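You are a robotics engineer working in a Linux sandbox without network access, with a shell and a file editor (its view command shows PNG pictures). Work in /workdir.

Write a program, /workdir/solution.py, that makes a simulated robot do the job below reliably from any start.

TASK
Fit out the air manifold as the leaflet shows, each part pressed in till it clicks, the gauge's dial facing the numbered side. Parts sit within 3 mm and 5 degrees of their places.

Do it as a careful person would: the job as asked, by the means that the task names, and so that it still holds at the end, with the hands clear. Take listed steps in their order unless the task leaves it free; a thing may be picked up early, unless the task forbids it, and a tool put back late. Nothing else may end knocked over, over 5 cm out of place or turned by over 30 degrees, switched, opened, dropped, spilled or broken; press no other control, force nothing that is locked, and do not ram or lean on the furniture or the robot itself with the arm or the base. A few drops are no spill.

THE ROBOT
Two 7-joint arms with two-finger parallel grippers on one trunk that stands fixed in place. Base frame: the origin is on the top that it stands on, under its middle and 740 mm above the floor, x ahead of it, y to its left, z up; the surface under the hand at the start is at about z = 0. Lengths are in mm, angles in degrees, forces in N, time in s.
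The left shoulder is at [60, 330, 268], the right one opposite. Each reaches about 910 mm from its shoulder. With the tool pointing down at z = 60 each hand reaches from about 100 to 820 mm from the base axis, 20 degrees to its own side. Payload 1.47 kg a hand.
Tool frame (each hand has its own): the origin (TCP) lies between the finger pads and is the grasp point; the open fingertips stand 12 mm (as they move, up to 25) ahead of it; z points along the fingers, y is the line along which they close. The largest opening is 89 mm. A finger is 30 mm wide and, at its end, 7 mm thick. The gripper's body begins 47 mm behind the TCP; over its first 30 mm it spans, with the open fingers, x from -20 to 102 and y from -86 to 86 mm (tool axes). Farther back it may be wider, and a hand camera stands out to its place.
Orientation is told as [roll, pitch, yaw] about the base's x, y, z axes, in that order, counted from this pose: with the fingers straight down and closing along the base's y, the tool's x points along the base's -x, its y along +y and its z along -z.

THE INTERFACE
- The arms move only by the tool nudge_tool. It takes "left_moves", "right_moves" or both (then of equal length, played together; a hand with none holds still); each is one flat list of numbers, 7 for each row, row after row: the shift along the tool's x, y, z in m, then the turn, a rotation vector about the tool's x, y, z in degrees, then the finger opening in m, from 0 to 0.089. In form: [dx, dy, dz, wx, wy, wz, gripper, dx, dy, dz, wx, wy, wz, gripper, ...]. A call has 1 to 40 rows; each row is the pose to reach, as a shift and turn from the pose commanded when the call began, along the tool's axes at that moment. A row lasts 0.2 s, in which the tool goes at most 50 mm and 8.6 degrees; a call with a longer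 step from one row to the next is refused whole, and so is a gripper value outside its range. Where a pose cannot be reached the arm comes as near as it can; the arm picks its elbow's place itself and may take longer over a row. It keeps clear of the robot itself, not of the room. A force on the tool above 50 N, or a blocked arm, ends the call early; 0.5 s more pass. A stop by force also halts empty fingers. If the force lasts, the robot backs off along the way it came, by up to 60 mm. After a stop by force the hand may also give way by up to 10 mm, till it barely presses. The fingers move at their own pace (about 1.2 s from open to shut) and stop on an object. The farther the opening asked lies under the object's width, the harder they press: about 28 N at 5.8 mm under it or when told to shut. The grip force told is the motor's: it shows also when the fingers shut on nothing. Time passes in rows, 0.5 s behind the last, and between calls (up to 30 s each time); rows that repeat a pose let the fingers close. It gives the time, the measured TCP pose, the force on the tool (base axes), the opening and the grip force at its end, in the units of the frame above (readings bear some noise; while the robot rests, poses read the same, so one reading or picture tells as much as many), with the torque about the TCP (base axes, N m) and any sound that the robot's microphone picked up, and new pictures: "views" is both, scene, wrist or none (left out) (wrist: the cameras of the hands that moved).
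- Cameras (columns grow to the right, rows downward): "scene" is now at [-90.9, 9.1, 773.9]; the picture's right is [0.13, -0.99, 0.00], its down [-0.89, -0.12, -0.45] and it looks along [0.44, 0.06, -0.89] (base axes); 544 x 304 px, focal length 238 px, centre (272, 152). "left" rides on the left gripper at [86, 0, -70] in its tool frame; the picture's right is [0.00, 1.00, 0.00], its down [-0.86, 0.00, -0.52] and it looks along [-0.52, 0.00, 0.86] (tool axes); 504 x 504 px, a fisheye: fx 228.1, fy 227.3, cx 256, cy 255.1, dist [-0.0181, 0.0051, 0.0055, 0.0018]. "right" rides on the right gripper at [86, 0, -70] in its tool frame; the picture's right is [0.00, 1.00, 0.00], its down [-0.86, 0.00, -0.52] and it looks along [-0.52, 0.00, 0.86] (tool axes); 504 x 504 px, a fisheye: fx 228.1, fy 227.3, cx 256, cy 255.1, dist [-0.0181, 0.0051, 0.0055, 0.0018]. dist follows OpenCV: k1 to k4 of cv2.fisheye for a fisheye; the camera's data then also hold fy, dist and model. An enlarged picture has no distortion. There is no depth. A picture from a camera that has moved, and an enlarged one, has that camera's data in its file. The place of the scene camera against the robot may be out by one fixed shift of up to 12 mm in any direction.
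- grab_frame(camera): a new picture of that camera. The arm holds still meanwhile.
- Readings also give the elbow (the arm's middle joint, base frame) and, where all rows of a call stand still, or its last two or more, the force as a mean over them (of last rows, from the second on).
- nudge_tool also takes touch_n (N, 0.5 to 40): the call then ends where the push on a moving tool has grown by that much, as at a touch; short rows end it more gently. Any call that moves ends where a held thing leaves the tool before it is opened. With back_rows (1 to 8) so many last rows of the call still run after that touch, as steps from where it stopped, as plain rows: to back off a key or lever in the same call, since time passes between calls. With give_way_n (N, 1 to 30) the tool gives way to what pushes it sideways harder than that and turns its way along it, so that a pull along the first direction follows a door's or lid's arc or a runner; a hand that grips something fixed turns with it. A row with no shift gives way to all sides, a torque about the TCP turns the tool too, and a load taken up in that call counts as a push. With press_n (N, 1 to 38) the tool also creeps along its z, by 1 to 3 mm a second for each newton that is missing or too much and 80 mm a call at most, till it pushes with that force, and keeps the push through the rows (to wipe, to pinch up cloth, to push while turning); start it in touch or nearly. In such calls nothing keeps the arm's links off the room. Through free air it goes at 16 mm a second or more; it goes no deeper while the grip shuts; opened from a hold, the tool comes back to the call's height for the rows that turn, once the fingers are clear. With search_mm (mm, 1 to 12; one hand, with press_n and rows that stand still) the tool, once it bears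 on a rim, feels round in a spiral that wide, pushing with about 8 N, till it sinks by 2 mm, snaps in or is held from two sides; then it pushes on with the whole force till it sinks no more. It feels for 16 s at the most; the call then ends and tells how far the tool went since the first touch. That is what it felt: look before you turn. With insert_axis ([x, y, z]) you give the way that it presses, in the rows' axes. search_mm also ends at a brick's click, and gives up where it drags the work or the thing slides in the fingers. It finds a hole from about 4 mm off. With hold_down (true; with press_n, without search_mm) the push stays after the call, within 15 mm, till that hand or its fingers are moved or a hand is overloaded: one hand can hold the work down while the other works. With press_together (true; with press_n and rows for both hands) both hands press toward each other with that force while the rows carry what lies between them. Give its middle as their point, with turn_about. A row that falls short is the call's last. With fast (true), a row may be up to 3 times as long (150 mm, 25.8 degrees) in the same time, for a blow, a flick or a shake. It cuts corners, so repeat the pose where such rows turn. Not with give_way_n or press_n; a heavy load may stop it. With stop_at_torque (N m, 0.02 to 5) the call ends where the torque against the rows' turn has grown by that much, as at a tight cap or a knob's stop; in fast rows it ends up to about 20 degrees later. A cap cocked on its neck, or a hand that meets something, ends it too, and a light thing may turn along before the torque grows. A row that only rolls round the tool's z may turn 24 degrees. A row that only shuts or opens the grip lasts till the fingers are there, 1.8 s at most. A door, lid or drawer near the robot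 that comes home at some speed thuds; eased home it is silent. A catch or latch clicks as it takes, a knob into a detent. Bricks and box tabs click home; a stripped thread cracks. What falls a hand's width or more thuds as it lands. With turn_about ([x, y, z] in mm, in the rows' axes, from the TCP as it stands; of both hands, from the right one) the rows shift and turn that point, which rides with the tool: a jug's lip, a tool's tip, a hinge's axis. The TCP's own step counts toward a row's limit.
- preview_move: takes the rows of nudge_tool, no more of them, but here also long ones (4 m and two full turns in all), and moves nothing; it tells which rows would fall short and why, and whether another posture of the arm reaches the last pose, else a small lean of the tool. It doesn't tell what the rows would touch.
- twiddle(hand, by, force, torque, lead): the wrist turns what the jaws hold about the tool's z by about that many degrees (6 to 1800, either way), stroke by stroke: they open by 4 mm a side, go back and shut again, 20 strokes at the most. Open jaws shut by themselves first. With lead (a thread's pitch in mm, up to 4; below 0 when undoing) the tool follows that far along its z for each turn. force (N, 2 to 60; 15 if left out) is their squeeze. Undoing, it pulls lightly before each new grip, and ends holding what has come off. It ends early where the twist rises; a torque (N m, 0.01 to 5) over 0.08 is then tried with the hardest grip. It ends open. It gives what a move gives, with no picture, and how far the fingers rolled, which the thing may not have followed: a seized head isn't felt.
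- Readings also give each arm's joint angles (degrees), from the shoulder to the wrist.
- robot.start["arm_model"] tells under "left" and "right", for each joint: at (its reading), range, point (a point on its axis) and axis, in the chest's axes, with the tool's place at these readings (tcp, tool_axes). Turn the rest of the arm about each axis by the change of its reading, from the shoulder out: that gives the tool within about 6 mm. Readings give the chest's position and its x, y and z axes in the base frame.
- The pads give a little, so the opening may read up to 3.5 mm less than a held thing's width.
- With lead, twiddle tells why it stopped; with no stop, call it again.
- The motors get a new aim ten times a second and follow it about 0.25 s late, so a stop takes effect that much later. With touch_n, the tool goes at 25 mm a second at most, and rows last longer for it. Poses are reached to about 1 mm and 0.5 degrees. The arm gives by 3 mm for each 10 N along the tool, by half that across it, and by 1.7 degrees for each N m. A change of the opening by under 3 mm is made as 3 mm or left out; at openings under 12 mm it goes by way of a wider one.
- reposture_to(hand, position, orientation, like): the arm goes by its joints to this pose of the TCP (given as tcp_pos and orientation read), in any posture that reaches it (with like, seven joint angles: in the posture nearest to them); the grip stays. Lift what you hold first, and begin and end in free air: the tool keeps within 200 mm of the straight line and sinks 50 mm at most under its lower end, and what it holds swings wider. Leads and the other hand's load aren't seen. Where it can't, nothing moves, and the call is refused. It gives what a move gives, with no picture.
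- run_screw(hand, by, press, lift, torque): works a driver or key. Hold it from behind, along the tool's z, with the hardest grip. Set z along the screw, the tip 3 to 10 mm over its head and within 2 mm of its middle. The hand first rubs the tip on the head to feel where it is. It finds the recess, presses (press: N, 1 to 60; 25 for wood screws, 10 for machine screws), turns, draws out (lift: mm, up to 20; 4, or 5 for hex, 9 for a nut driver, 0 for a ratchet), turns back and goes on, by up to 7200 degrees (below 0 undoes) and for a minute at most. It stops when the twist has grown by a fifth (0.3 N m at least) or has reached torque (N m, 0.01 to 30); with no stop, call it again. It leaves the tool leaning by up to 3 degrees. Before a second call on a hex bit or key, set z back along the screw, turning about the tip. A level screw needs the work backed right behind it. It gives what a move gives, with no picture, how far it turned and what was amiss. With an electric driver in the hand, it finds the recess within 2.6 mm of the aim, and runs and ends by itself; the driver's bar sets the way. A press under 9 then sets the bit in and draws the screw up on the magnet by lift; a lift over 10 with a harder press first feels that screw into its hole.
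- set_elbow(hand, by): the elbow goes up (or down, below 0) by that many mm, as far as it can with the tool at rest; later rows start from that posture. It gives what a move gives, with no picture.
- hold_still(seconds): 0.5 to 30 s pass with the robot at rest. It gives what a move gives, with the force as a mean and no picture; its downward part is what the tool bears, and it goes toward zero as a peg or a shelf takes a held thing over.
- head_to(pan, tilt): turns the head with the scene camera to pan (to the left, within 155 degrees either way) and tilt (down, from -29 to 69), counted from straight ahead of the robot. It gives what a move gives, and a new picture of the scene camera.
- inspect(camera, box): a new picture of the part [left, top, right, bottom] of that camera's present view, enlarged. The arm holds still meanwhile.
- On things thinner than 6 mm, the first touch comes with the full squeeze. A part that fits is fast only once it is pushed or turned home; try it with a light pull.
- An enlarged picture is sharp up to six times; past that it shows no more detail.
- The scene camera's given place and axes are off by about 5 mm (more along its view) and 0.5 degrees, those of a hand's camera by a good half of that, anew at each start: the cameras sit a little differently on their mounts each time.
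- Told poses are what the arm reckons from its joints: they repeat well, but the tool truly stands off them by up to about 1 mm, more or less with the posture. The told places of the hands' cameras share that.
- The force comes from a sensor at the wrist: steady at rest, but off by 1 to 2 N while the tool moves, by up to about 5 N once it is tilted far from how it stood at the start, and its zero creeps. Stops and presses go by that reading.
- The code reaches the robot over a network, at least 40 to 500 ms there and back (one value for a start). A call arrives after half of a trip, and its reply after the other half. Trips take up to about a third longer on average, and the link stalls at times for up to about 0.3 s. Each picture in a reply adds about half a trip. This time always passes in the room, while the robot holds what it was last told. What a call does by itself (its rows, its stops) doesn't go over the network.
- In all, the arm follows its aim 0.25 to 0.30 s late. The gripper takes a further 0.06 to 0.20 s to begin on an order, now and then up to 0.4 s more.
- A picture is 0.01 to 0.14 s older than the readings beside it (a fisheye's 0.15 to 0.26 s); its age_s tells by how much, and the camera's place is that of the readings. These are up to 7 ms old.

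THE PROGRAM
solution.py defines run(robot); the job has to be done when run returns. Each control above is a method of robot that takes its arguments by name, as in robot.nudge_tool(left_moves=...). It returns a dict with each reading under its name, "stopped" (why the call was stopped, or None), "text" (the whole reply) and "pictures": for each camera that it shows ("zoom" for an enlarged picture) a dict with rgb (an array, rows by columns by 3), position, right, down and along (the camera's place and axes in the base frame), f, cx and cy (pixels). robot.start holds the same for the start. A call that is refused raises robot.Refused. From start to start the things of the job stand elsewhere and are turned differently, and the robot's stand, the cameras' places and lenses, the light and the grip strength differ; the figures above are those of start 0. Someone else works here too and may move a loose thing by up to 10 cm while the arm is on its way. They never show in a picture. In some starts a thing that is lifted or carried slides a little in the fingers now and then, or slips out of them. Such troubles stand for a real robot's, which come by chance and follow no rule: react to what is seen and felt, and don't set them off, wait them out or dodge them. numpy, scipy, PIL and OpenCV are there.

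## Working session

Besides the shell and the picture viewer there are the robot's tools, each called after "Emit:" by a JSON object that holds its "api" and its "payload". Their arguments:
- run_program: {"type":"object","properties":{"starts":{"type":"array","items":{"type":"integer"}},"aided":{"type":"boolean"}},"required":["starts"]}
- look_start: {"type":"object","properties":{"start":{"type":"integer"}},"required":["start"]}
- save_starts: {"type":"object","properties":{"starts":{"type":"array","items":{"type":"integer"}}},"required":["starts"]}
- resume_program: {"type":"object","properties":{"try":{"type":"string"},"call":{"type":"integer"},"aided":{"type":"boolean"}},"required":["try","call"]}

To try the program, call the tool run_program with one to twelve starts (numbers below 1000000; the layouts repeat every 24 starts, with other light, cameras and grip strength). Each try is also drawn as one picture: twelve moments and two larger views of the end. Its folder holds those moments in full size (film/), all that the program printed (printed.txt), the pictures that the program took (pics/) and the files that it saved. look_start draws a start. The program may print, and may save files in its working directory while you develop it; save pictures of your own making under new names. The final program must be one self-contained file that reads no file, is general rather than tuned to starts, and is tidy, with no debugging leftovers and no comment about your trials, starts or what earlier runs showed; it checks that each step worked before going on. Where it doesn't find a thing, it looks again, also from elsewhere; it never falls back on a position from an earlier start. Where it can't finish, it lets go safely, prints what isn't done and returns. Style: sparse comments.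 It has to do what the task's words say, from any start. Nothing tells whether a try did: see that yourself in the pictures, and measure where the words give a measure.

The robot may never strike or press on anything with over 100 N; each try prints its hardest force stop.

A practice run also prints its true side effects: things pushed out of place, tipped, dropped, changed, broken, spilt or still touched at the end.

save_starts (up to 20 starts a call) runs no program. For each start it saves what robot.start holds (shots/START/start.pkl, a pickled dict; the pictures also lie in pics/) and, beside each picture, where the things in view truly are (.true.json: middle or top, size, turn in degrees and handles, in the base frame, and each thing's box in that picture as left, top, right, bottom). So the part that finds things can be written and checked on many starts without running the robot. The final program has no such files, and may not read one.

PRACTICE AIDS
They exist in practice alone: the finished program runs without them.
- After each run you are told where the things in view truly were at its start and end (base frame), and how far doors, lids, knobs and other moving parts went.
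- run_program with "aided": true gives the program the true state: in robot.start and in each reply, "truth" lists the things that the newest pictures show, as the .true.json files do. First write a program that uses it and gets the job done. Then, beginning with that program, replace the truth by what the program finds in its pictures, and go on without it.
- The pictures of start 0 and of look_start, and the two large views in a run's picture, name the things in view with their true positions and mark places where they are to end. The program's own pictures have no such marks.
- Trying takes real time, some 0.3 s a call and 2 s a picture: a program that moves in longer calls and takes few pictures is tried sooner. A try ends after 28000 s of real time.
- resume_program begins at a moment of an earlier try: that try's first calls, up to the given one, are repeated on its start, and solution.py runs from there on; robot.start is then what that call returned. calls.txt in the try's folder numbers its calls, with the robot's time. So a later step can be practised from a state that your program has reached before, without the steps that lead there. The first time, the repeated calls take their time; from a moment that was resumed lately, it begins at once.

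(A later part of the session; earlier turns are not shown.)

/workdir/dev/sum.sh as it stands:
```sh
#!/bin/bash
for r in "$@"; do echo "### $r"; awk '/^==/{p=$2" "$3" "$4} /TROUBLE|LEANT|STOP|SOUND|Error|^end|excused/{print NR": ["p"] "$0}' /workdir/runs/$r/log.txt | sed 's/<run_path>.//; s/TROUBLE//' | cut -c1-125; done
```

View /workdir/runs/035_start17/film.png

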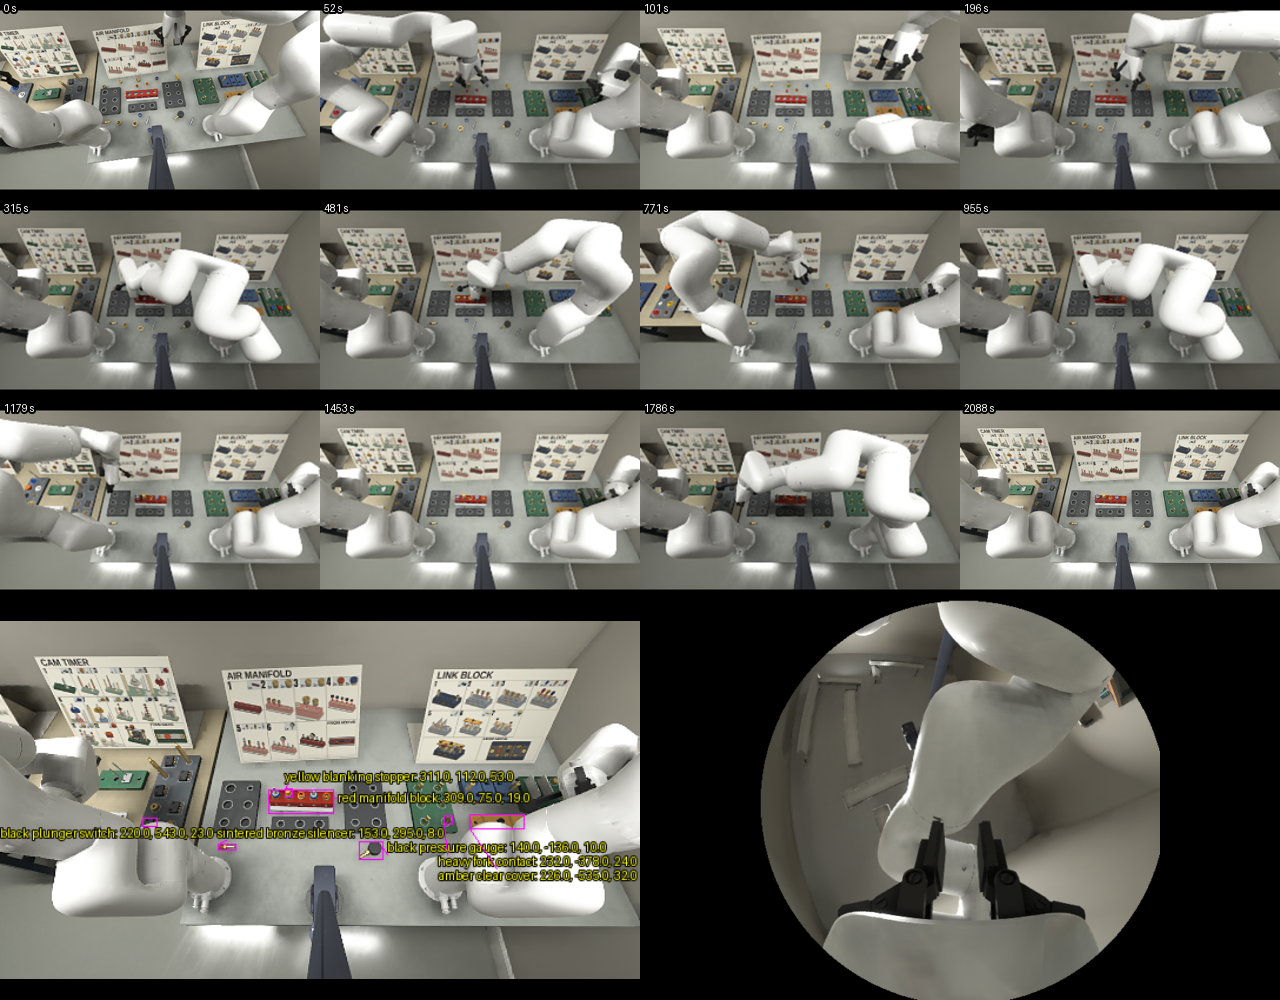

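Emit:
{"api": "run_program", "payload": {"starts": [15,17], "aided": true}}

```text
start 15: the program ran to its end; ended at 2206 s after 1093 calls; force stops 0; side effects: none; picture: runs/036_start15/film.png
truly, at the start (base frame, mm): red manifold block middle [319.0, 184.0, 19.0], turned -95.0 degrees; large brass cartridge middle [410.0, 112.0, 12.0], turned 23.0 degrees; blue release collet middle [399.0, 286.0, 9.0], turned 179.0 degrees; large brass cartridge middle [334.0, 472.0, 12.0], turned -57.0 degrees; blue release collet middle [234.0, 256.0, 10.0], turned -104.0 degrees; small brass cartridge middle [68.0, 427.0, 12.0], turned -135.0 degrees; orange release collet middle [409.0, 197.0, 9.0], turned 146.0 degrees; large brass cartridge middle [410.0, 440.0, 12.0], turned 41.0 degrees; blue release collet middle [439.0, -114.0, 9.0], turned 86.0 degrees; small brass cartridge middle [147.0, 143.0, 12.0], turned 98.0 degrees; orange release collet middle [228.0, -141.0, 9.0], turned -168.0 degrees; push-in hose tail middle [154.0, 86.0, 9.0], turned -151.0 degrees; push-in hose tail middle [307.0, 45.0, 9.0], turned -110.0 degrees; yellow blanking stopper middle [117.0, -26.0, 10.0], turned -134.0 degrees; sintered bronze silencer middle [426.0, 367.0, 8.0], turned -170.0 degrees; black pressure gauge middle [430.0, 12.0, 10.0], turned -11.0 degrees
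truly, at the end (base frame, mm): red manifold block middle [319.0, 184.0, 19.0], turned -95.0 degrees; large brass cartridge middle [326.0, 262.0, 36.0], turned -43.0 degrees; blue release collet middle [322.0, 222.0, 47.0], turned 163.0 degrees; large brass cartridge middle [315.0, 142.0, 36.0], turned 33.0 degrees; blue release collet middle [315.0, 142.0, 47.0], turned -3.0 degrees; small brass cartridge middle [312.0, 102.0, 36.0], turned 145.0 degrees; orange release collet middle [312.0, 102.0, 47.0], turned 109.0 degrees; large brass cartridge middle [322.0, 222.0, 36.0], turned -55.0 degrees; blue release collet middle [326.0, 262.0, 47.0], turned 156.0 degrees; small brass cartridge middle [319.0, 182.0, 36.0], turned 3.0 degrees; orange release collet middle [319.0, 182.0, 47.0], turned -110.0 degrees; push-in hose tail middle [326.0, 262.0, 58.0], turned -173.0 degrees; push-in hose tail middle [307.0, 45.0, 9.0], turned -110.0 degrees; yellow blanking stopper middle [322.0, 222.0, 53.0], turned 154.0 degrees; sintered bronze silencer middle [426.0, 367.0, 8.0], turned -170.0 degrees; black pressure gauge middle [430.0, 12.0, 10.0], turned -11.0 degrees

start 17: the program ran to its end; ended at 2106 s after 1184 calls; force stops 0; side effects: none; picture: runs/036_start17/film.png
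truly, at the start (base frame, mm): red manifold block middle [309.0, 75.0, 19.0], turned -92.0 degrees; large brass cartridge middle [120.0, 125.0, 12.0], turned -56.0 degrees; blue release collet middle [76.0, 43.0, 9.0], turned 36.0 degrees; large brass cartridge middle [137.0, 220.0, 12.0], turned -139.0 degrees; blue release collet middle [173.0, 94.0, 9.0], turned -137.0 degrees; small brass cartridge middle [428.0, 215.0, 12.0], turned -69.0 degrees; orange release collet middle [389.0, 35.0, 9.0], turned -119.0 degrees; large brass cartridge middle [427.0, 93.0, 12.0], turned -180.0 degrees; blue release collet middle [425.0, -35.0, 9.0], turned 94.0 degrees; small brass cartridge middle [396.0, 320.0, 12.0], turned -76.0 degrees; orange release collet middle [381.0, 104.0, 9.0], turned 73.0 degrees; push-in hose tail middle [138.0, 50.0, 9.0], turned 62.0 degrees; push-in hose tail middle [102.0, -211.0, 9.0], turned 46.0 degrees; yellow blanking stopper middle [417.0, -180.0, 10.0], turned -162.0 degrees; sintered bronze silencer middle [153.0, 295.0, 8.0], turned -178.0 degrees; black pressure gauge middle [140.0, -136.0, 10.0], turned 31.0 degrees
truly, at the end (base frame, mm): red manifold block middle [309.0, 75.0, 19.0], turned -92.0 degrees; large brass cartridge middle [312.0, 152.0, 36.0], turned -134.0 degrees; large brass cartridge middle [308.0, 32.0, 36.0], turned 54.0 degrees; blue release collet middle [312.0, 152.0, 47.0], turned 176.0 degrees; small brass cartridge middle [306.0, -8.0, 36.0], turned -131.0 degrees; orange release collet middle [306.0, -8.0, 47.0], turned -151.0 degrees; large brass cartridge middle [311.0, 112.0, 36.0], turned 103.0 degrees; blue release collet middle [311.0, 112.0, 47.0], turned 18.0 degrees; small brass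 cartridge middle [309.0, 72.0, 36.0], turned -63.0 degrees; orange release collet middle [309.0, 72.0, 47.0], turned 40.0 degrees; yellow blanking stopper middle [311.0, 112.0, 53.0], turned 177.0 degrees; sintered bronze silencer middle [153.0, 295.0, 8.0], turned -178.0 degrees; black pressure gauge middle [140.0, -136.0, 10.0], turned 31.0 degrees; amber clear cover middle [226.0, -535.0, 32.0], turned -90.0 degrees; heavy fork contact middle [232.0, -378.0, 24.0], turned -111.0 degrees; black plunger switch middle [220.0, 543.0, 23.0], turned -91.0 degrees
Stopped: the right hand cannot get there.
Not done: the silencer in port 5.
Not done: the gauge in port 3.
```

```bash
cd /workdir; awk '/^== silencer/{f=1} f' runs/036_start17/log.txt | cut -c1-230 | head -130
```

```text
== silencer 5 1327 1150.2 641
examine silencer [('silen', array([152. , 294.7,   8.6]), 0.74, 0.72, 90)] TRUE[ 1.   0.3 -0.6] 90
SHORT 647 preview_move ["right hand would fall short: row 1 (row 1: the arm would meet the robot's body; short by 17.0 mm and"]
SHORT 650 preview_move ["right hand would fall short: row 1 (row 1: the arm would meet the robot's body; short by 17.0 mm and"]
SHORT 654 preview_move ["right hand would fall short: row 1 (row 1: the arm would meet the robot's body; short by 16.0 mm and"]
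SHORT 657 preview_move ["right hand would fall short: row 1 (row 1: the arm would meet the robot's body; short by 17.0 mm and"]
SHORT 662 preview_move ["right hand would fall short: row 1 (row 1: the arm would meet the robot's body; short by 17.0 mm and"]
SHORT 665 preview_move ["right hand would fall short: row 1 (row 1: the arm would meet the robot's body; short by 18.0 mm and"]
TROUBLE the right hand cannot get there 
examine silencer [('silen', array([152.1, 294.5,   8.6]), 0.73, 0.71, 90)] TRUE[ 0.9  0.5 -0.6] 90
SHORT 673 preview_move ["right hand would fall short: row 1 (row 1: the arm would meet the robot's body; short by 17.0 mm and"]
SHORT 676 preview_move ["right hand would fall short: row 1 (row 1: the arm would meet the robot's body; short by 17.0 mm and"]
SHORT 679 preview_move ["right hand would fall short: row 1 (row 1: the arm would meet the robot's body; short by 17.0 mm and"]
SHORT 682 preview_move ["right hand would fall short: row 1 (row 1: the arm would meet the robot's body; short by 17.0 mm and"]
SHORT 686 preview_move ["right hand would fall short: row 1 (row 1: the arm would meet the robot's body; short by 17.0 mm and"]
SHORT 691 preview_move ["right hand would fall short: row 1 (row 1: the arm would meet the robot's body; short by 18.0 mm and"]
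TROUBLE the right hand cannot get there 
examine silencer [('silen', array([153.4, 295. ,   8.6]), 0.75, 0.69, 90)] TRUE[-0.4 -0.  -0.6] 90
SHORT 703 preview_move ["left hand would fall short: row 1 (row 1: the arm would meet the robot's body; short by 17.0 mm and "]
SHORT 706 preview_move ["left hand would fall short: row 1 (row 1: the arm would meet the robot's body; short by 17.0 mm and "]
SHORT 709 preview_move ["left hand would fall short: row 1 (row 1: the arm would meet the robot's body; short by 16.0 mm and "]
SHORT 712 preview_move ["left hand would fall short: row 1 (row 1: the arm would meet the robot's body; short by 16.0 mm and "]
TROUBLE the left hand cannot get there 
examine silencer [('silen', array([152.3, 294.3,   8.6]), 0.72, 0.69, 90)] TRUE[ 0.7  0.7 -0.6] 90
SHORT 723 preview_move ["right hand would fall short: row 1 (row 1: the arm would meet the robot's body; short by 17.0 mm and"]
SHORT 725 preview_move ["right hand would fall short: row 1 (row 1: the arm would meet the robot's body; short by 17.0 mm and"]
SHORT 728 preview_move ["right hand would fall short: row 1 (row 1: the arm would meet the robot's body; short by 16.0 mm and"]
SHORT 732 preview_move ["right hand would fall short: row 1 (row 1: the arm would meet the robot's body; short by 14.0 mm and"]
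SHORT 737 preview_move ["right hand would fall short: row 1 (row 1: the arm would meet the robot's body; short by 14.0 mm and"]
SHORT 744 preview_move ["right hand would fall short: row 1 (row 1: the arm would meet the robot's body; short by 17.0 mm and"]
TROUBLE the right hand cannot get there 
REFUSED 751 reposture_to it found no way there; nothing moved
REFUSED 753 reposture_to it found no way there; nothing moved
   excused: <run_path>.Refusal: reposture_to was refused: it found no way there; nothing moved
examine silencer [('silen', array([153.4, 295.2,   8.6]), 0.71, 0.68, 90)] TRUE[-0.4 -0.2 -0.6] 90
SHORT 760 preview_move ["left hand would fall short: row 1 (row 1: the arm would meet the robot's body; short by 16.0 mm and "]
SHORT 763 preview_move ["left hand would fall short: row 1 (row 1: the arm would meet the robot's body; short by 16.0 mm and "]
SHORT 766 preview_move ["left hand would fall short: row 1 (row 1: the arm would meet the robot's body; short by 17.0 mm and "]
SHORT 769 preview_move ["left hand would fall short: row 1 (row 1: the arm would meet the robot's body; short by 17.0 mm and "]
SHORT 776 preview_move ["left hand would fall short: row 1 (row 1: the arm would meet the robot's body; short by 15.0 mm and "]
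TROUBLE the left hand cannot get there 
REFUSED 778 reposture_to it found no way there; nothing moved
REFUSED 779 reposture_to it found no way there; nothing moved
examine silencer [('silen', array([154. , 295.3,   8.7]), 0.7, 0.69, 91)] TRUE[-1.  -0.3 -0.7] 90
SHORT 790 preview_move ["left hand would fall short: row 1 (row 1: the arm would meet the robot's body; short by 20.0 mm and "]
SHORT 795 preview_move ["left hand would fall short: row 1 (row 1: the arm would meet the robot's body; short by 22.0 mm and "]
SHORT 800 preview_move ["left hand would fall short: row 1 (row 1: the arm would meet the robot's body; short by 20.0 mm and "]
SHORT 803 preview_move ["left hand would fall short: row 1 (row 1: the arm would meet the robot's body; short by 22.0 mm and "]
TROUBLE the left hand cannot get there 
examine silencer [('silen', array([152.2, 294.6,   8.6]), 0.7, 0.71, 90)] TRUE[ 0.8  0.4 -0.6] 90
SHORT 812 preview_move ["right hand would fall short: row 1 (row 1: the arm would meet the robot's body; short by 16.0 mm and"]
SHORT 815 preview_move ["right hand would fall short: row 1 (row 1: the arm would meet the robot's body; short by 16.0 mm and"]
SHORT 819 preview_move ["right hand would fall short: row 1 (row 1: the arm would meet the robot's body; short by 13.0 mm and"]
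SHORT 822 preview_move ["right hand would fall short: row 1 (row 1: the arm would meet the robot's body; short by 17.0 mm and"]
SHORT 829 preview_move ["right hand would fall short: row 1 (row 1: the arm would meet the robot's body; short by 18.0 mm and"]
SHORT 834 preview_move ["right hand would fall short: row 1 (row 1: the arm would meet the robot's body; short by 17.0 mm and"]
TROUBLE the right hand cannot get there 
examine silencer [('silen', array([152.2, 294.6,   8.6]), 0.71, 0.7, 90)] TRUE[ 0.8  0.4 -0.6] 90
SHORT 842 preview_move ["right hand would fall short: row 1 (row 1: the arm would meet the robot's body; short by 17.0 mm and"]
SHORT 845 preview_move ["right hand would fall short: row 1 (row 1: the arm would meet the robot's body; short by 17.0 mm and"]
SHORT 849 preview_move ["right hand would fall short: row 1 (row 1: the arm would meet the robot's body; short by 14.0 mm and"]
SHORT 852 preview_move ["right hand would fall short: row 1 (row 1: the arm would meet the robot's body; short by 16.0 mm and"]
SHORT 856 preview_move ["right hand would fall short: row 1 (row 1: the arm would meet the robot's body; short by 17.0 mm and"]
SHORT 860 preview_move ["right hand would fall short: row 1 (row 1: the arm would meet the robot's body; short by 17.0 mm and"]
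TROUBLE the right hand cannot get there 
examine silencer [('silen', array([153.4, 295.1,   8.6]), 0.74, 0.67, 90)] TRUE[-0.4 -0.1 -0.6] 90
SHORT 872 preview_move ["left hand would fall short: row 1 (row 1: the arm would meet the robot's body; short by 17.0 mm and "]
SHORT 876 preview_move ["left hand would fall short: row 1 (row 1: the arm would meet the robot's body; short by 16.0 mm and "]
SHORT 879 preview_move ["left hand would fall short: row 1 (row 1: the arm would meet the robot's body; short by 17.0 mm and "]
SHORT 881 preview_move ["left hand would fall short: row 1 (row 1: the arm would meet the robot's body; short by 16.0 mm and "]
SHORT 887 preview_move ["left hand would fall short: row 1 (row 1: the arm would meet the robot's body; short by 15.0 mm and "]
TROUBLE the left hand cannot get there 
examine silencer [('silen', array([153.9, 294.9,   8.8]), 0.67, 0.7, 92)] TRUE[-0.9  0.1 -0.8] 90
SHORT 897 preview_move ["left hand would fall short: row 1 (row 1: the arm would meet the robot's body; short by 20.0 mm and "]
SHORT 902 preview_move ["left hand would fall short: row 1 (row 1: the arm would meet the robot's body; short by 22.0 mm and "]
SHORT 908 preview_move ["left hand would fall short: row 1 (row 1: the arm would meet the robot's body; short by 20.0 mm and "]
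SHORT 911 preview_move ["left hand would fall short: row 1 (row 1: the arm would meet the robot's body; short by 22.0 mm and "]
TROUBLE the left hand cannot get there 
examine silencer [('silen', array([152.7, 294.6,   8.6]), 0.75, 0.71, 89)] TRUE[ 0.3  0.4 -0.6] 90
SHORT 921 preview_move ["right hand would fall short: row 1 (row 1: the arm would meet the robot's body; short by 16.0 mm and"]
SHORT 923 preview_move ["right hand would fall short: row 1 (row 1: the arm would meet the robot's body; short by 16.0 mm and"]
SHORT 926 preview_move ["right hand would fall short: row 1 (row 1: the arm would meet the robot's body; short by 16.0 mm and"]
SHORT 930 preview_move ["right hand would fall short: row 1 (row 1: the arm would meet the robot's body; short by 13.0 mm and"]
SHORT 936 preview_move ["right hand would fall short: row 1 (row 1: the arm would meet the robot's body; short by 18.0 mm and"]
SHORT 943 preview_move ["right hand would fall short: row 1 (row 1: the arm would meet the robot's body; short by 15.0 mm and"]
TROUBLE the right hand cannot get there 
examine silencer [('silen', array([152. , 294.8,   8.6]), 0.71, 0.7, 90)] TRUE[ 1.   0.2 -0.6] 90
SHORT 949 preview_move ["right hand would fall short: row 1 (row 1: the arm would meet the robot's body; short by 17.0 mm and"]
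SHORT 954 preview_move ["right hand would fall short: row 1 (row 1: the arm would meet the robot's body; short by 17.0 mm and"]
SHORT 957 preview_move ["right hand would fall short: row 1 (row 1: the arm would meet the robot's body; short by 17.0 mm and"]
SHORT 960 preview_move ["right hand would fall short: row 1 (row 1: the arm would meet the robot's body; short by 17.0 mm and"]
SHORT 964 preview_move ["right hand would fall short: row 1 (row 1: the arm would meet the robot's body; short by 18.0 mm and"]
SHORT 969 preview_move ["right hand would fall short: row 1 (row 1: the arm would meet the robot's body; short by 18.0 mm and"]
TROUBLE the right hand cannot get there 
posture off 973 [-43.9  -0.7  44.1   0.2  -0.2  -0.1   0.4] [ 80.    0.4 -88.3 127.1 -12.8 113.3 -35.4]
   excused: <run_path>.Trouble: the arm did not get where it was sent
examine silencer [('silen', array([153.6, 295.4,   8.6]), 0.73, 0.68, 90)] TRUE[-0.6 -0.4 -0.6] 90
SHORT 982 preview_move ["left hand would fall short: row 1 (row 1: the arm would meet the robot's body; short by 23.0 mm and "]
SHORT 985 preview_move ["left hand would fall short: row 1 (row 1: the arm would meet the robot's body; short by 21.0 mm and "]
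SHORT 987 preview_move ["left hand would fall short: row 1 (row 1: the arm would meet the robot's body; short by 23.0 mm and "]
SHORT 994 preview_move ["left hand would fall short: row 1 (row 1: the arm would meet the robot's body; short by 23.0 mm and "]
TROUBLE the left hand cannot get there 
examine silencer [('silen', array([153.9, 295.1,   8.8]), 0.68, 0.7, 92)] TRUE[-0.9 -0.1 -0.8] 90
SHORT 1005 preview_move ["left hand would fall short: row 1 (row 1: the arm would meet the robot's body; short by 20.0 mm and "]
SHORT 1009 preview_move ["left hand would fall short: row 1 (row 1: the arm would meet the robot's body; short by 22.0 mm and "]
SHORT 1013 preview_move ["left hand would fall short: row 1 (row 1: the arm would meet the robot's body; short by 20.0 mm and "]
SHORT 1016 preview_move ["left hand would fall short: row 1 (row 1: the arm would meet the robot's body; short by 22.0 mm and "]
TROUBLE the left hand cannot get there 
examine silencer [('silen', array([152. , 294.5,   8.6]), 0.73, 0.71, 90)] TRUE[ 1.   0.5 -0.6] 90
SHORT 1025 preview_move ["right hand would fall short: row 1 (row 1: the arm would meet the robot's body; short by 21.0 mm and"]
SHORT 1027 preview_move ["right hand would fall short: row 1 (row 1: the arm would meet the robot's body; short by 22.0 mm and"]
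SHORT 1030 preview_move ["right hand would fall short: row 1 (row 1: the arm would meet the robot's body; short by 21.0 mm and"]
SHORT 1034 preview_move ["right hand would fall short: row 1 (row 1: the arm would meet the robot's body; short by 20.0 mm and"]
SHORT 1040 preview_move ["right hand would fall short: row 1 (row 1: the arm would meet the robot's body; short by 23.0 mm and"]
TROUBLE the right hand cannot get there 
examine silencer [('silen', array([152.2, 294.3,   8.6]), 0.73, 0.7, 90)] TRUE[ 0.8  0.7 -0.6] 90
SHORT 1045 preview_move ["right hand would fall short: row 1 (row 1: the arm would meet the robot's body; short by 17.0 mm and"]
SHORT 1047 preview_move ["right hand would fall short: row 1 (row 1: the arm would meet the robot's body; short by 17.0 mm and"]
SHORT 1050 preview_move ["right hand would fall short: row 1 (row 1: the arm would meet the robot's body; short by 14.0 mm and"]
SHORT 1054 preview_move ["right hand would fall short: row 1 (row 1: the arm would meet the robot's body; short by 16.0 mm and"]
SHORT 1059 preview_move ["right hand would fall short: row 1 (row 1: the arm would meet the robot's body; short by 17.0 mm and"]
SHORT 1066 preview_move ["right hand would fall short: row 1 (row 1: the arm would meet the robot's body; short by 17.0 mm and"]
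TROUBLE the right hand cannot get there 
examine silencer [('silen', array([153.4, 295.2,   8.6]), 0.76, 0.7, 90)] TRUE[-0.4 -0.2 -0.6] 90
SHORT 1079 preview_move ["left hand would fall short: row 1 (row 1: the arm would meet the robot's body; short by 17.0 mm and "]
SHORT 1082 preview_move ["left hand would fall short: row 1 (row 1: the arm would meet the robot's body; short by 17.0 mm and "]
SHORT 1085 preview_move ["left hand would fall short: row 1 (row 1: the arm would meet the robot's body; short by 16.0 mm and "]
SHORT 1088 preview_move ["left hand would fall short: row 1 (row 1: the arm would meet the robot's body; short by 16.0 mm and "]
TROUBLE the left hand cannot get there 
examine silencer [('silen', array([152.3, 294.7,   8.6]), 0.74, 0.71, 90)] TRUE[ 0.7  0.3 -0.6] 90
```

```bash
cd /workdir; dev/sum.sh 036_start15 | cut -c1-200 | head -70; awk '/^== hose tail 4/{f=1} f' runs/036_start15/log.txt | cut -c1-260 | head -70
```

```text
### 036_start15
24: [large cartridge 1]  the large cartridge is not between the fingers 
65: [small cartridge 3]  the small cartridge is not where it was seen 
93: [large cartridge 4] STOP 220 nudge_tool stopped in row 5 (left hand): the held thing left the tool; the commanded pose is
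94: [large cartridge 4]  the large cartridge slipped out of the left hand 
322: [hose tail 4]  the hose tail is not where it was seen 
327: [hose tail 4]  the hose tail is not where it was seen 
334: [hose tail 4]  the hose tail is not where it was seen 
340: [hose tail 4]  the hose tail is not where it was seen 
347: [hose tail 4]  the hose tail is not where it was seen 
353: [hose tail 4]  the hose tail is not where it was seen 
359: [hose tail 4]  the hose tail is not where it was seen 
368: [hose tail 4]  the fingers met something beside the hose tail 
375: [hose tail 4]  the fingers met something beside the hose tail 
382: [hose tail 4]  the fingers met something beside the hose tail 
391: [hose tail 4]  the fingers met something beside the hose tail 
400: [hose tail 4]  the fingers met something beside the hose tail 
407: [hose tail 4]  the fingers met something beside the hose tail 
414: [hose tail 4]  the fingers met something beside the hose tail 
421: [hose tail 4]  the fingers met something beside the hose tail 
453: [hose tail 4]     if time.time() > LIMIT[0]: raise TimeoutError('dev limit')
455: [hose tail 4] TimeoutError: dev limit
457: [hose tail 4] end 2579 2205.5 1094
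== hose tail 4 1477 1291.1 652
survey [('hose ', np.float64(284.0), np.float64(569.0), np.float64(0.36)), ('hose ', np.float64(261.0), np.float64(572.0), np.float64(0.32))]
examine hose tail [] TRUE[  42.2 -307.3   49. ] 0
examine hose tail [] TRUE[  42.2 -307.3   49. ] 0
examine hose tail [] TRUE[  42.2 -307.3   49. ] 0
TROUBLE the hose tail is not where it was seen 
survey [('hose ', np.float64(226.0), np.float64(576.0), np.float64(0.34)), ('hose ', np.float64(261.0), np.float64(572.0), np.float64(0.32))]
examine hose tail [('hose ', array([222.1, 577.9,  27.5]), 0.57, 0.19, 0), ('hose ', array([232.9, 576.3,   9.5]), 0.22, 0.25, 96)] TRUE[ 103.9 -315.9   30.5] 0
examine hose tail [('hose ', array([222.1, 577.9,  27.5]), 0.57, 0.19, 0), ('hose ', array([232.9, 576.3,   9.5]), 0.22, 0.25, 96)] TRUE[ 103.9 -315.9   30.5] 0
examine hose tail [('hose ', array([220.2, 572.5,  28.3]), 0.47, 0.37, 163), ('hose ', array([235.3, 583.6,  12.7]), 0.22, 0.32, 99)] TRUE[ 105.8 -310.5   29.7] 0
TROUBLE the hose tail is not where it was seen 
survey [('hose ', np.float64(308.0), np.float64(43.0), np.float64(0.33)), ('hose ', np.float64(261.0), np.float64(572.0), np.float64(0.32))]
survey [('hose ', np.float64(283.0), np.float64(565.0), np.float64(0.38)), ('hose ', np.float64(308.0), np.float64(43.0), np.float64(0.33)), ('hose ', np.float64(261.0), np.float64(572.0), np.float64(0.32))]
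survey [('hose ', np.float64(283.0), np.float64(565.0), np.float64(0.38)), ('hose ', np.float64(308.0), np.float64(43.0), np.float64(0.33)), ('hose ', np.float64(261.0), np.float64(572.0), np.float64(0.32))]
examine hose tail [('hose ', array([307.4,  46.7,   8.9]), 0.5, 0.41, 96)] TRUE[-0.4 -1.7  0.1] 96
examine hose tail [('hose ', array([307.4,  46.7,   8.9]), 0.51, 0.41, 96)] TRUE[-0.4 -1.7  0.1] 96
examine hose tail [('hose ', array([307.4,  46.7,   8.9]), 0.51, 0.41, 96)] TRUE[-0.4 -1.7  0.1] 96
TROUBLE the hose tail is not where it was seen 
survey [('hose ', np.float64(283.0), np.float64(565.0), np.float64(0.38)), ('hose ', np.float64(261.0), np.float64(572.0), np.float64(0.32))]
survey [('hose ', np.float64(283.0), np.float64(565.0), np.float64(0.38)), ('hose ', np.float64(261.0), np.float64(572.0), np.float64(0.32))]
examine hose tail [('hose ', array([276.9, 550.2,   9.3]), 0.25, 0.26, 98)] TRUE[  49.1 -288.2   48.7] 0
examine hose tail [('hose ', array([276.9, 550.2,   9.3]), 0.26, 0.26, 98)] TRUE[  49.1 -288.2   48.7] 0
examine hose tail [('hose ', array([276.9, 550.2,   9.3]), 0.26, 0.26, 98)] TRUE[  49.1 -288.2   48.7] 0
TROUBLE the hose tail is not where it was seen 
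survey [('hose ', np.float64(261.0), np.float64(572.0), np.float64(0.32)), ('hose ', np.float64(307.0), np.float64(44.0), np.float64(0.3))]
survey [('hose ', np.float64(311.0), np.float64(46.0), np.float64(0.34)), ('hose ', np.float64(261.0), np.float64(572.0), np.float64(0.32))]
survey [('hose ', np.float64(284.0), np.float64(567.0), np.float64(0.36)), ('hose ', np.float64(311.0), np.float64(46.0), np.float64(0.34)), ('hose ', np.float64(261.0), np.float64(572.0), np.float64(0.32))]
examine hose tail [('hose ', array([253.4, 729.2,  27.3]), 0.35, 0.23, 3), ('hose ', array([238.1, 726. ,   9.2]), 0.23, 0.24, 96)] TRUE[  72.6 -467.2   30.7] 0
examine hose tail [('hose ', array([237.8, 729.1,   9.1]), 0.3, 0.34, 88), ('hose ', array([253.4, 729.2,  27.3]), 0.35, 0.23, 3)] TRUE[  88.2 -467.1   48.9] 0
examine hose tail [('hose ', array([237.8, 729.1,   9.1]), 0.3, 0.34, 88), ('hose ', array([253.7, 732.2,  25.7]), 0.44, 0.26, 159)] TRUE[  88.2 -467.1   48.9] 0
TROUBLE the hose tail is not where it was seen 
survey [('hose ', np.float64(284.0), np.float64(567.0), np.float64(0.36)), ('hose ', np.float64(311.0), np.float64(46.0), np.float64(0.34)), ('hose ', np.float64(261.0), np.float64(572.0), np.float64(0.32))]
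survey [('hose ', np.float64(284.0), np.float64(567.0), np.float64(0.36)), ('hose ', np.float64(311.0), np.float64(46.0), np.float64(0.34)), ('hose ', np.float64(261.0), np.float64(572.0), np.float64(0.32))]
examine hose tail [('hose ', array([252.2, 727.1,  27.5]), 0.28, 0.22, 2), ('hose ', array([236.7, 730.8,  27.5]), 0.27, 0.21, 3)] TRUE[  73.8 -465.1   30.5] 0
examine hose tail [('hose ', array([252.2, 727.1,  27.5]), 0.28, 0.22, 2), ('hose ', array([236.7, 730.8,  27.5]), 0.27, 0.21, 3)] TRUE[  73.8 -465.1   30.5] 0
examine hose tail [('hose ', array([251.2, 728.7,  26.3]), 0.56, 0.32, 162), ('hose ', array([236.4, 741.8,  24.3]), 0.43, 0.23, 39)] TRUE[  74.8 -466.7   31.7] 0
TROUBLE the hose tail is not where it was seen 
survey [('hose ', np.float64(284.0), np.float64(567.0), np.float64(0.36)), ('hose ', np.float64(311.0), np.float64(46.0), np.float64(0.34)), ('hose ', np.float64(261.0), np.float64(572.0), np.float64(0.32))]
survey [('hose ', np.float64(284.0), np.float64(567.0), np.float64(0.36)), ('hose ', np.float64(311.0), np.float64(46.0), np.float64(0.34)), ('hose ', np.float64(261.0), np.float64(572.0), np.float64(0.32))]
examine hose tail [('hose ', array([283.4, 641.6,  27.3]), 0.6, 0.19, 2), ('hose ', array([293.5, 641.4,   9.4]), 0.24, 0.25, 98)] TRUE[  42.6 -379.6   30.7] 0
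examine hose tail [('hose ', array([290.9, 641.1,  24. ]), 0.22, 0.35, 98), ('hose ', array([293.5, 641.4,   9.4]), 0.24, 0.25, 98)] TRUE[  35.1 -379.1   34. ] 0
examine hose tail [('hose ', array([279.6, 649.1,  28.3]), 0.51, 0.35, 163), ('hose ', array([291.7, 640.5,  17.8]), 0.26, 0.38, 98)] TRUE[  46.4 -387.1   29.7] 0
TROUBLE the hose tail is not where it was seen 
survey [('hose ', np.float64(284.0), np.float64(567.0), np.float64(0.36)), ('hose ', np.float64(311.0), np.float64(46.0), np.float64(0.34)), ('hose ', np.float64(261.0), np.float64(572.0), np.float64(0.32))]
survey [('hose ', np.float64(284.0), np.float64(569.0), np.float64(0.37)), ('hose ', np.float64(311.0), np.float64(46.0), np.float64(0.34)), ('hose ', np.float64(261.0), np.float64(572.0), np.float64(0.32))]
examine hose tail [('hose ', array([308.1,  44.6,   8.9]), 0.78, 0.68, 95)] TRUE[-1.1  0.4  0.1] 96
grasp right move 21.9 28.0 19.3
   tipped 0.6 0.44
second [308.1  44.6   8.9] [0. 0. 0.] 0.6 95.5 TRUE[-1.1  0.4  0.1] 96
   third 0.52 TRUE[-1.1  0.4  0.1] 96
   down 14.193975075350755 [-0.   1.  14.2] [-1.1 -0.1  0.6]
TROUBLE the fingers met something beside the hose tail 
examine hose tail [('hose ', array([308.5,  45. ,  10.1]), 0.61, 0.59, 95)] TRUE[-1.5 -0.  -1.1] 96
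grasp right stem 36.0 19.0 32.4
   tipped 0.47 0.42
second [308.6  44.6   8.9] [ 0.  -0.4 -1.3] 0.46 96.2 TRUE[-1.6  0.4  0.1] 96
   third 0.54 TRUE[-1.4  0.6  0.2] 96
   down 12.02191961416199 [ 0.7 -0.3 12. ] [-0.8 -0.4 -0.4]
TROUBLE the fingers met something beside the hose tail 
examine hose tail [('hose ', array([308.3,  44.9,  10.5]), 0.61, 0.6, 94)] TRUE[-1.3  0.1 -1.5] 96
grasp right move 34.3 61.0 31.3
   tipped 0.54 0.5
second [308.6  44.9   9.5] [ 0.3  0.  -1. ] 0.54 95.6 TRUE[-1.6  0.1 -0.5] 96
   third 0.59 TRUE[-1.4 -0.3 -0.2] 96
   down 8.251648465320855 [ 0.4 -0.1  8.2] [-0.8 -0.7  0.5]
TROUBLE the fingers met something beside the hose tail 
examine hose tail [('hose ', array([307.9,  45.6,   9.5]), 0.39, 0.57, 96)] TRUE[-0.9 -0.6 -0.5] 96
examine hose tail [('hose ', array([307.9,  45.6,   9.5]), 0.39, 0.57, 96)] TRUE[-0.9 -0.6 -0.5] 96
examine hose tail [('hose ', array([307.9,  45.6,   9.5]), 0.39, 0.57, 96)] TRUE[-0.9 -0.6 -0.5] 96
grasp right move 38.5 22.8 35.8
```

```bash
cd /workdir; cat dev/lib.py | head -80; cat dev/calls.py; python3 dev/calls.py 036_start17 644 668 | sed 's/  */ /g' | cut -c1-260
```

```text
import sys; sys.path.insert(0,'/workdir/dev')
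from load import *
src(globals())
def overlay(v,bodies,T,crop=None,zoom=1,im=None):
    f=features(bodies,T,v.eye); im=v.rgb if im is None else im
    c=v.project(f.edges.mean(0)); o=np.zeros(2)
    if crop:
        o=np.round(c-crop); im=cv2.getRectSubPix(v.rgb,(2*crop,2*crop),tuple(o+crop-0.5))
    im=cv2.resize(im,None,fx=zoom,fy=zoom,interpolation=cv2.INTER_CUBIC)
    for u,s in zip(v.project(f.edges),v.sees(f.edges)):
        cv2.circle(im,tuple(np.round(((u-o+0.5)*zoom-0.5)*8).astype(int)),8,(0,255,0) if s else (255,0,255),-1,cv2.LINE_AA,3)
    return im
def log(*a): print(*a)
def true(*a): return ""
import traceback
KN={k.name:k for k in KINDS}
class Fake:
    class Refused(Exception): pass
    def __init__(s,rec,i=0): s.rec=rec; s.i=i; s.start=dec(rec[0][2])
    def __getattr__(s,n):
        def f(**k):
            s.i+=1
            if s.i>=len(s.rec) or s.rec[s.i][0]!=n: raise StopIteration(f'{s.i} wanted {n}')
            r=s.rec[s.i][2]
            if isinstance(r,str): raise s.Refused(r)
            return dec(r)
        return f
_jobs={}
def restore(rec,i):
    """The job as it stood before inspect call i."""
    if id(rec) not in _jobs: _jobs[id(rec)]=Job(Fake(rec))
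    job=_jobs[id(rec)]; job.robot.i=i-1; s=rec[i][3]; r=job.room
    P=lambda p: p and Part(KN[p[0]],p[1],p[2])
    r.block,r.middle=s['block'],s['middle']; r.fitted=[(KN[k],n) for k,n in s['fitted']]; r.loose=[P(p) for p in s['loose']]
    r.cards=[Box(*c) for c in s['cards']]; r.clutter=cv2.imdecode(s['clutter'],-1)>0
    for h in job.hands:
        h.__dict__.update(s['hands'][h.name]); h.load=P(h.load)
    hand=job.hands[HANDS.index(rec[i][1]['camera'])]
    return job,hand,View(dec(rec[i][2])['pictures']['zoom'],hand.T@hand.correction@inverse(hand.T),hand.tint)
exec(open('/workdir/dev/lib.py').read())
rec=load('runs/'+sys.argv[1]); np.set_printoptions(precision=1)
for i in range(int(sys.argv[2]),min(len(rec),int(sys.argv[3])+1)):
    n,k,r,_=rec[i]
    if isinstance(r,str): print(i,n,'REFUSED',r[:100]); continue
    h=k.get('hand') or ('left' if 'left_moves' in k else 'right' if 'right_moves' in k else None)
    if not h or h+'_tcp_pos' not in r: print(i,n); continue
    rows=np.array(k.get(h+'_moves',[0]*7)).reshape(-1,7)
    extra=[l[:130] for l in r['text'].split('\n') if not l.startswith(('left','right','time','chest','head '))]
    print(i,n[:5],h[0],len(rows),rows[-1]*[1000,1000,1000,1,1,1,1000],*[f'{a}={b}' for a,b in k.items() if a.endswith('_n')],'->',np.array(r[h+'_tcp_pos']),np.array(r[h+'_orientation']),np.array(r[h+'_force']),r[h+'_grip_width'],*extra)
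644 nudge r 4 [ 0. 0. 0. 0. 0. 0. 23.] -> [207.4 225.2 129.3] [ -6.7 25.4 -62.4] [0.2 0.8 0.1] 22.8
645 repos r 1 [0 0 0 0 0 0 0] -> [251.4 199.1 153.7] [ -0.6 24.2 -38. ] [-0.6 0.7 0.5] 22.8
646 repos r 1 [0 0 0 0 0 0 0] -> [181.2 242.2 111.2] [-13.9 30.1 -88.3] [0.1 0.4 0.4] 22.8
647 preview_move
648 repos r 1 [0 0 0 0 0 0 0] -> [172.6 225.1 143.1] [-24. 18.7 -94.4] [-0.6 0.8 0.2] 22.8
649 repos r 1 [0 0 0 0 0 0 0] -> [180.7 242.2 110.6] [-13.9 29.8 -88.4] [-0.4 0.9 0.6] 22.8
650 preview_move
651 repos r 1 [0 0 0 0 0 0 0] -> [198.3 313. 133.3] [ -6.3 29.7 -70.6] [-0.4 0.3 0.2] 22.8
652 repos r 1 [0 0 0 0 0 0 0] -> [261.8 246.4 205.5] [ 11.5 23.1 -72.7] [-0.3 0.6 0.1] 22.8
653 repos r 1 [0 0 0 0 0 0 0] -> [181.2 242.7 111. ] [-14.1 29.9 -88.4] [-0.1 0.7 0.7] 22.8
654 preview_move
655 repos r 1 [0 0 0 0 0 0 0] -> [281.6 276.5 208. ] [ -11.5 62.8 -100. ] [-0.2 1.1 0.1] 22.8
656 repos r 1 [0 0 0 0 0 0 0] -> [169.6 242. 99.4] [ 0.1 52. -88.5] [-0.6 0.7 0.4] 22.8
657 preview_move
658 repos r 1 [0 0 0 0 0 0 0] -> [342. 301.2 222. ] [ 41.7 55. -61.3] [-0.7 0.9 0.6] 22.8
659 repos r 1 [0 0 0 0 0 0 0] -> [264.3 291.8 135.6] [ -7.4 50. -89.2] [-0.4 0.8 0.1] 22.8
660 repos r 1 [0 0 0 0 0 0 0] -> [193.7 251.4 264.5] [-29.7 38.6 -95.3] [-0.3 1.3 0.2] 22.8
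661 repos r 1 [0 0 0 0 0 0 0] -> [181.5 243.3 112. ] [-14.2 29.9 -88.2] [-0.4 0.8 0.4] 22.8
662 preview_move
663 repos r 1 [0 0 0 0 0 0 0] -> [192.9 243.5 122.2] [ -26. 51.5 -110.5] [-0.4 0.7 0.4] 22.8
664 repos r 1 [0 0 0 0 0 0 0] -> [170.3 242.2 99.1] [ 0.3 52.1 -88. ] [-0.6 1. 0.3] 22.8
665 preview_move
666 repos r 1 [0 0 0 0 0 0 0] -> [307.5 318.3 215.1] [ 1. 44.1 -96.2] [-0.4 0.9 0.5] 22.8
667 repos r 1 [0 0 0 0 0 0 0] -> [207.1 225. 129.3] [ -6.2 25.4 -62.2] [-0.4 0.9 0. ] 22.8
668 inspect
```

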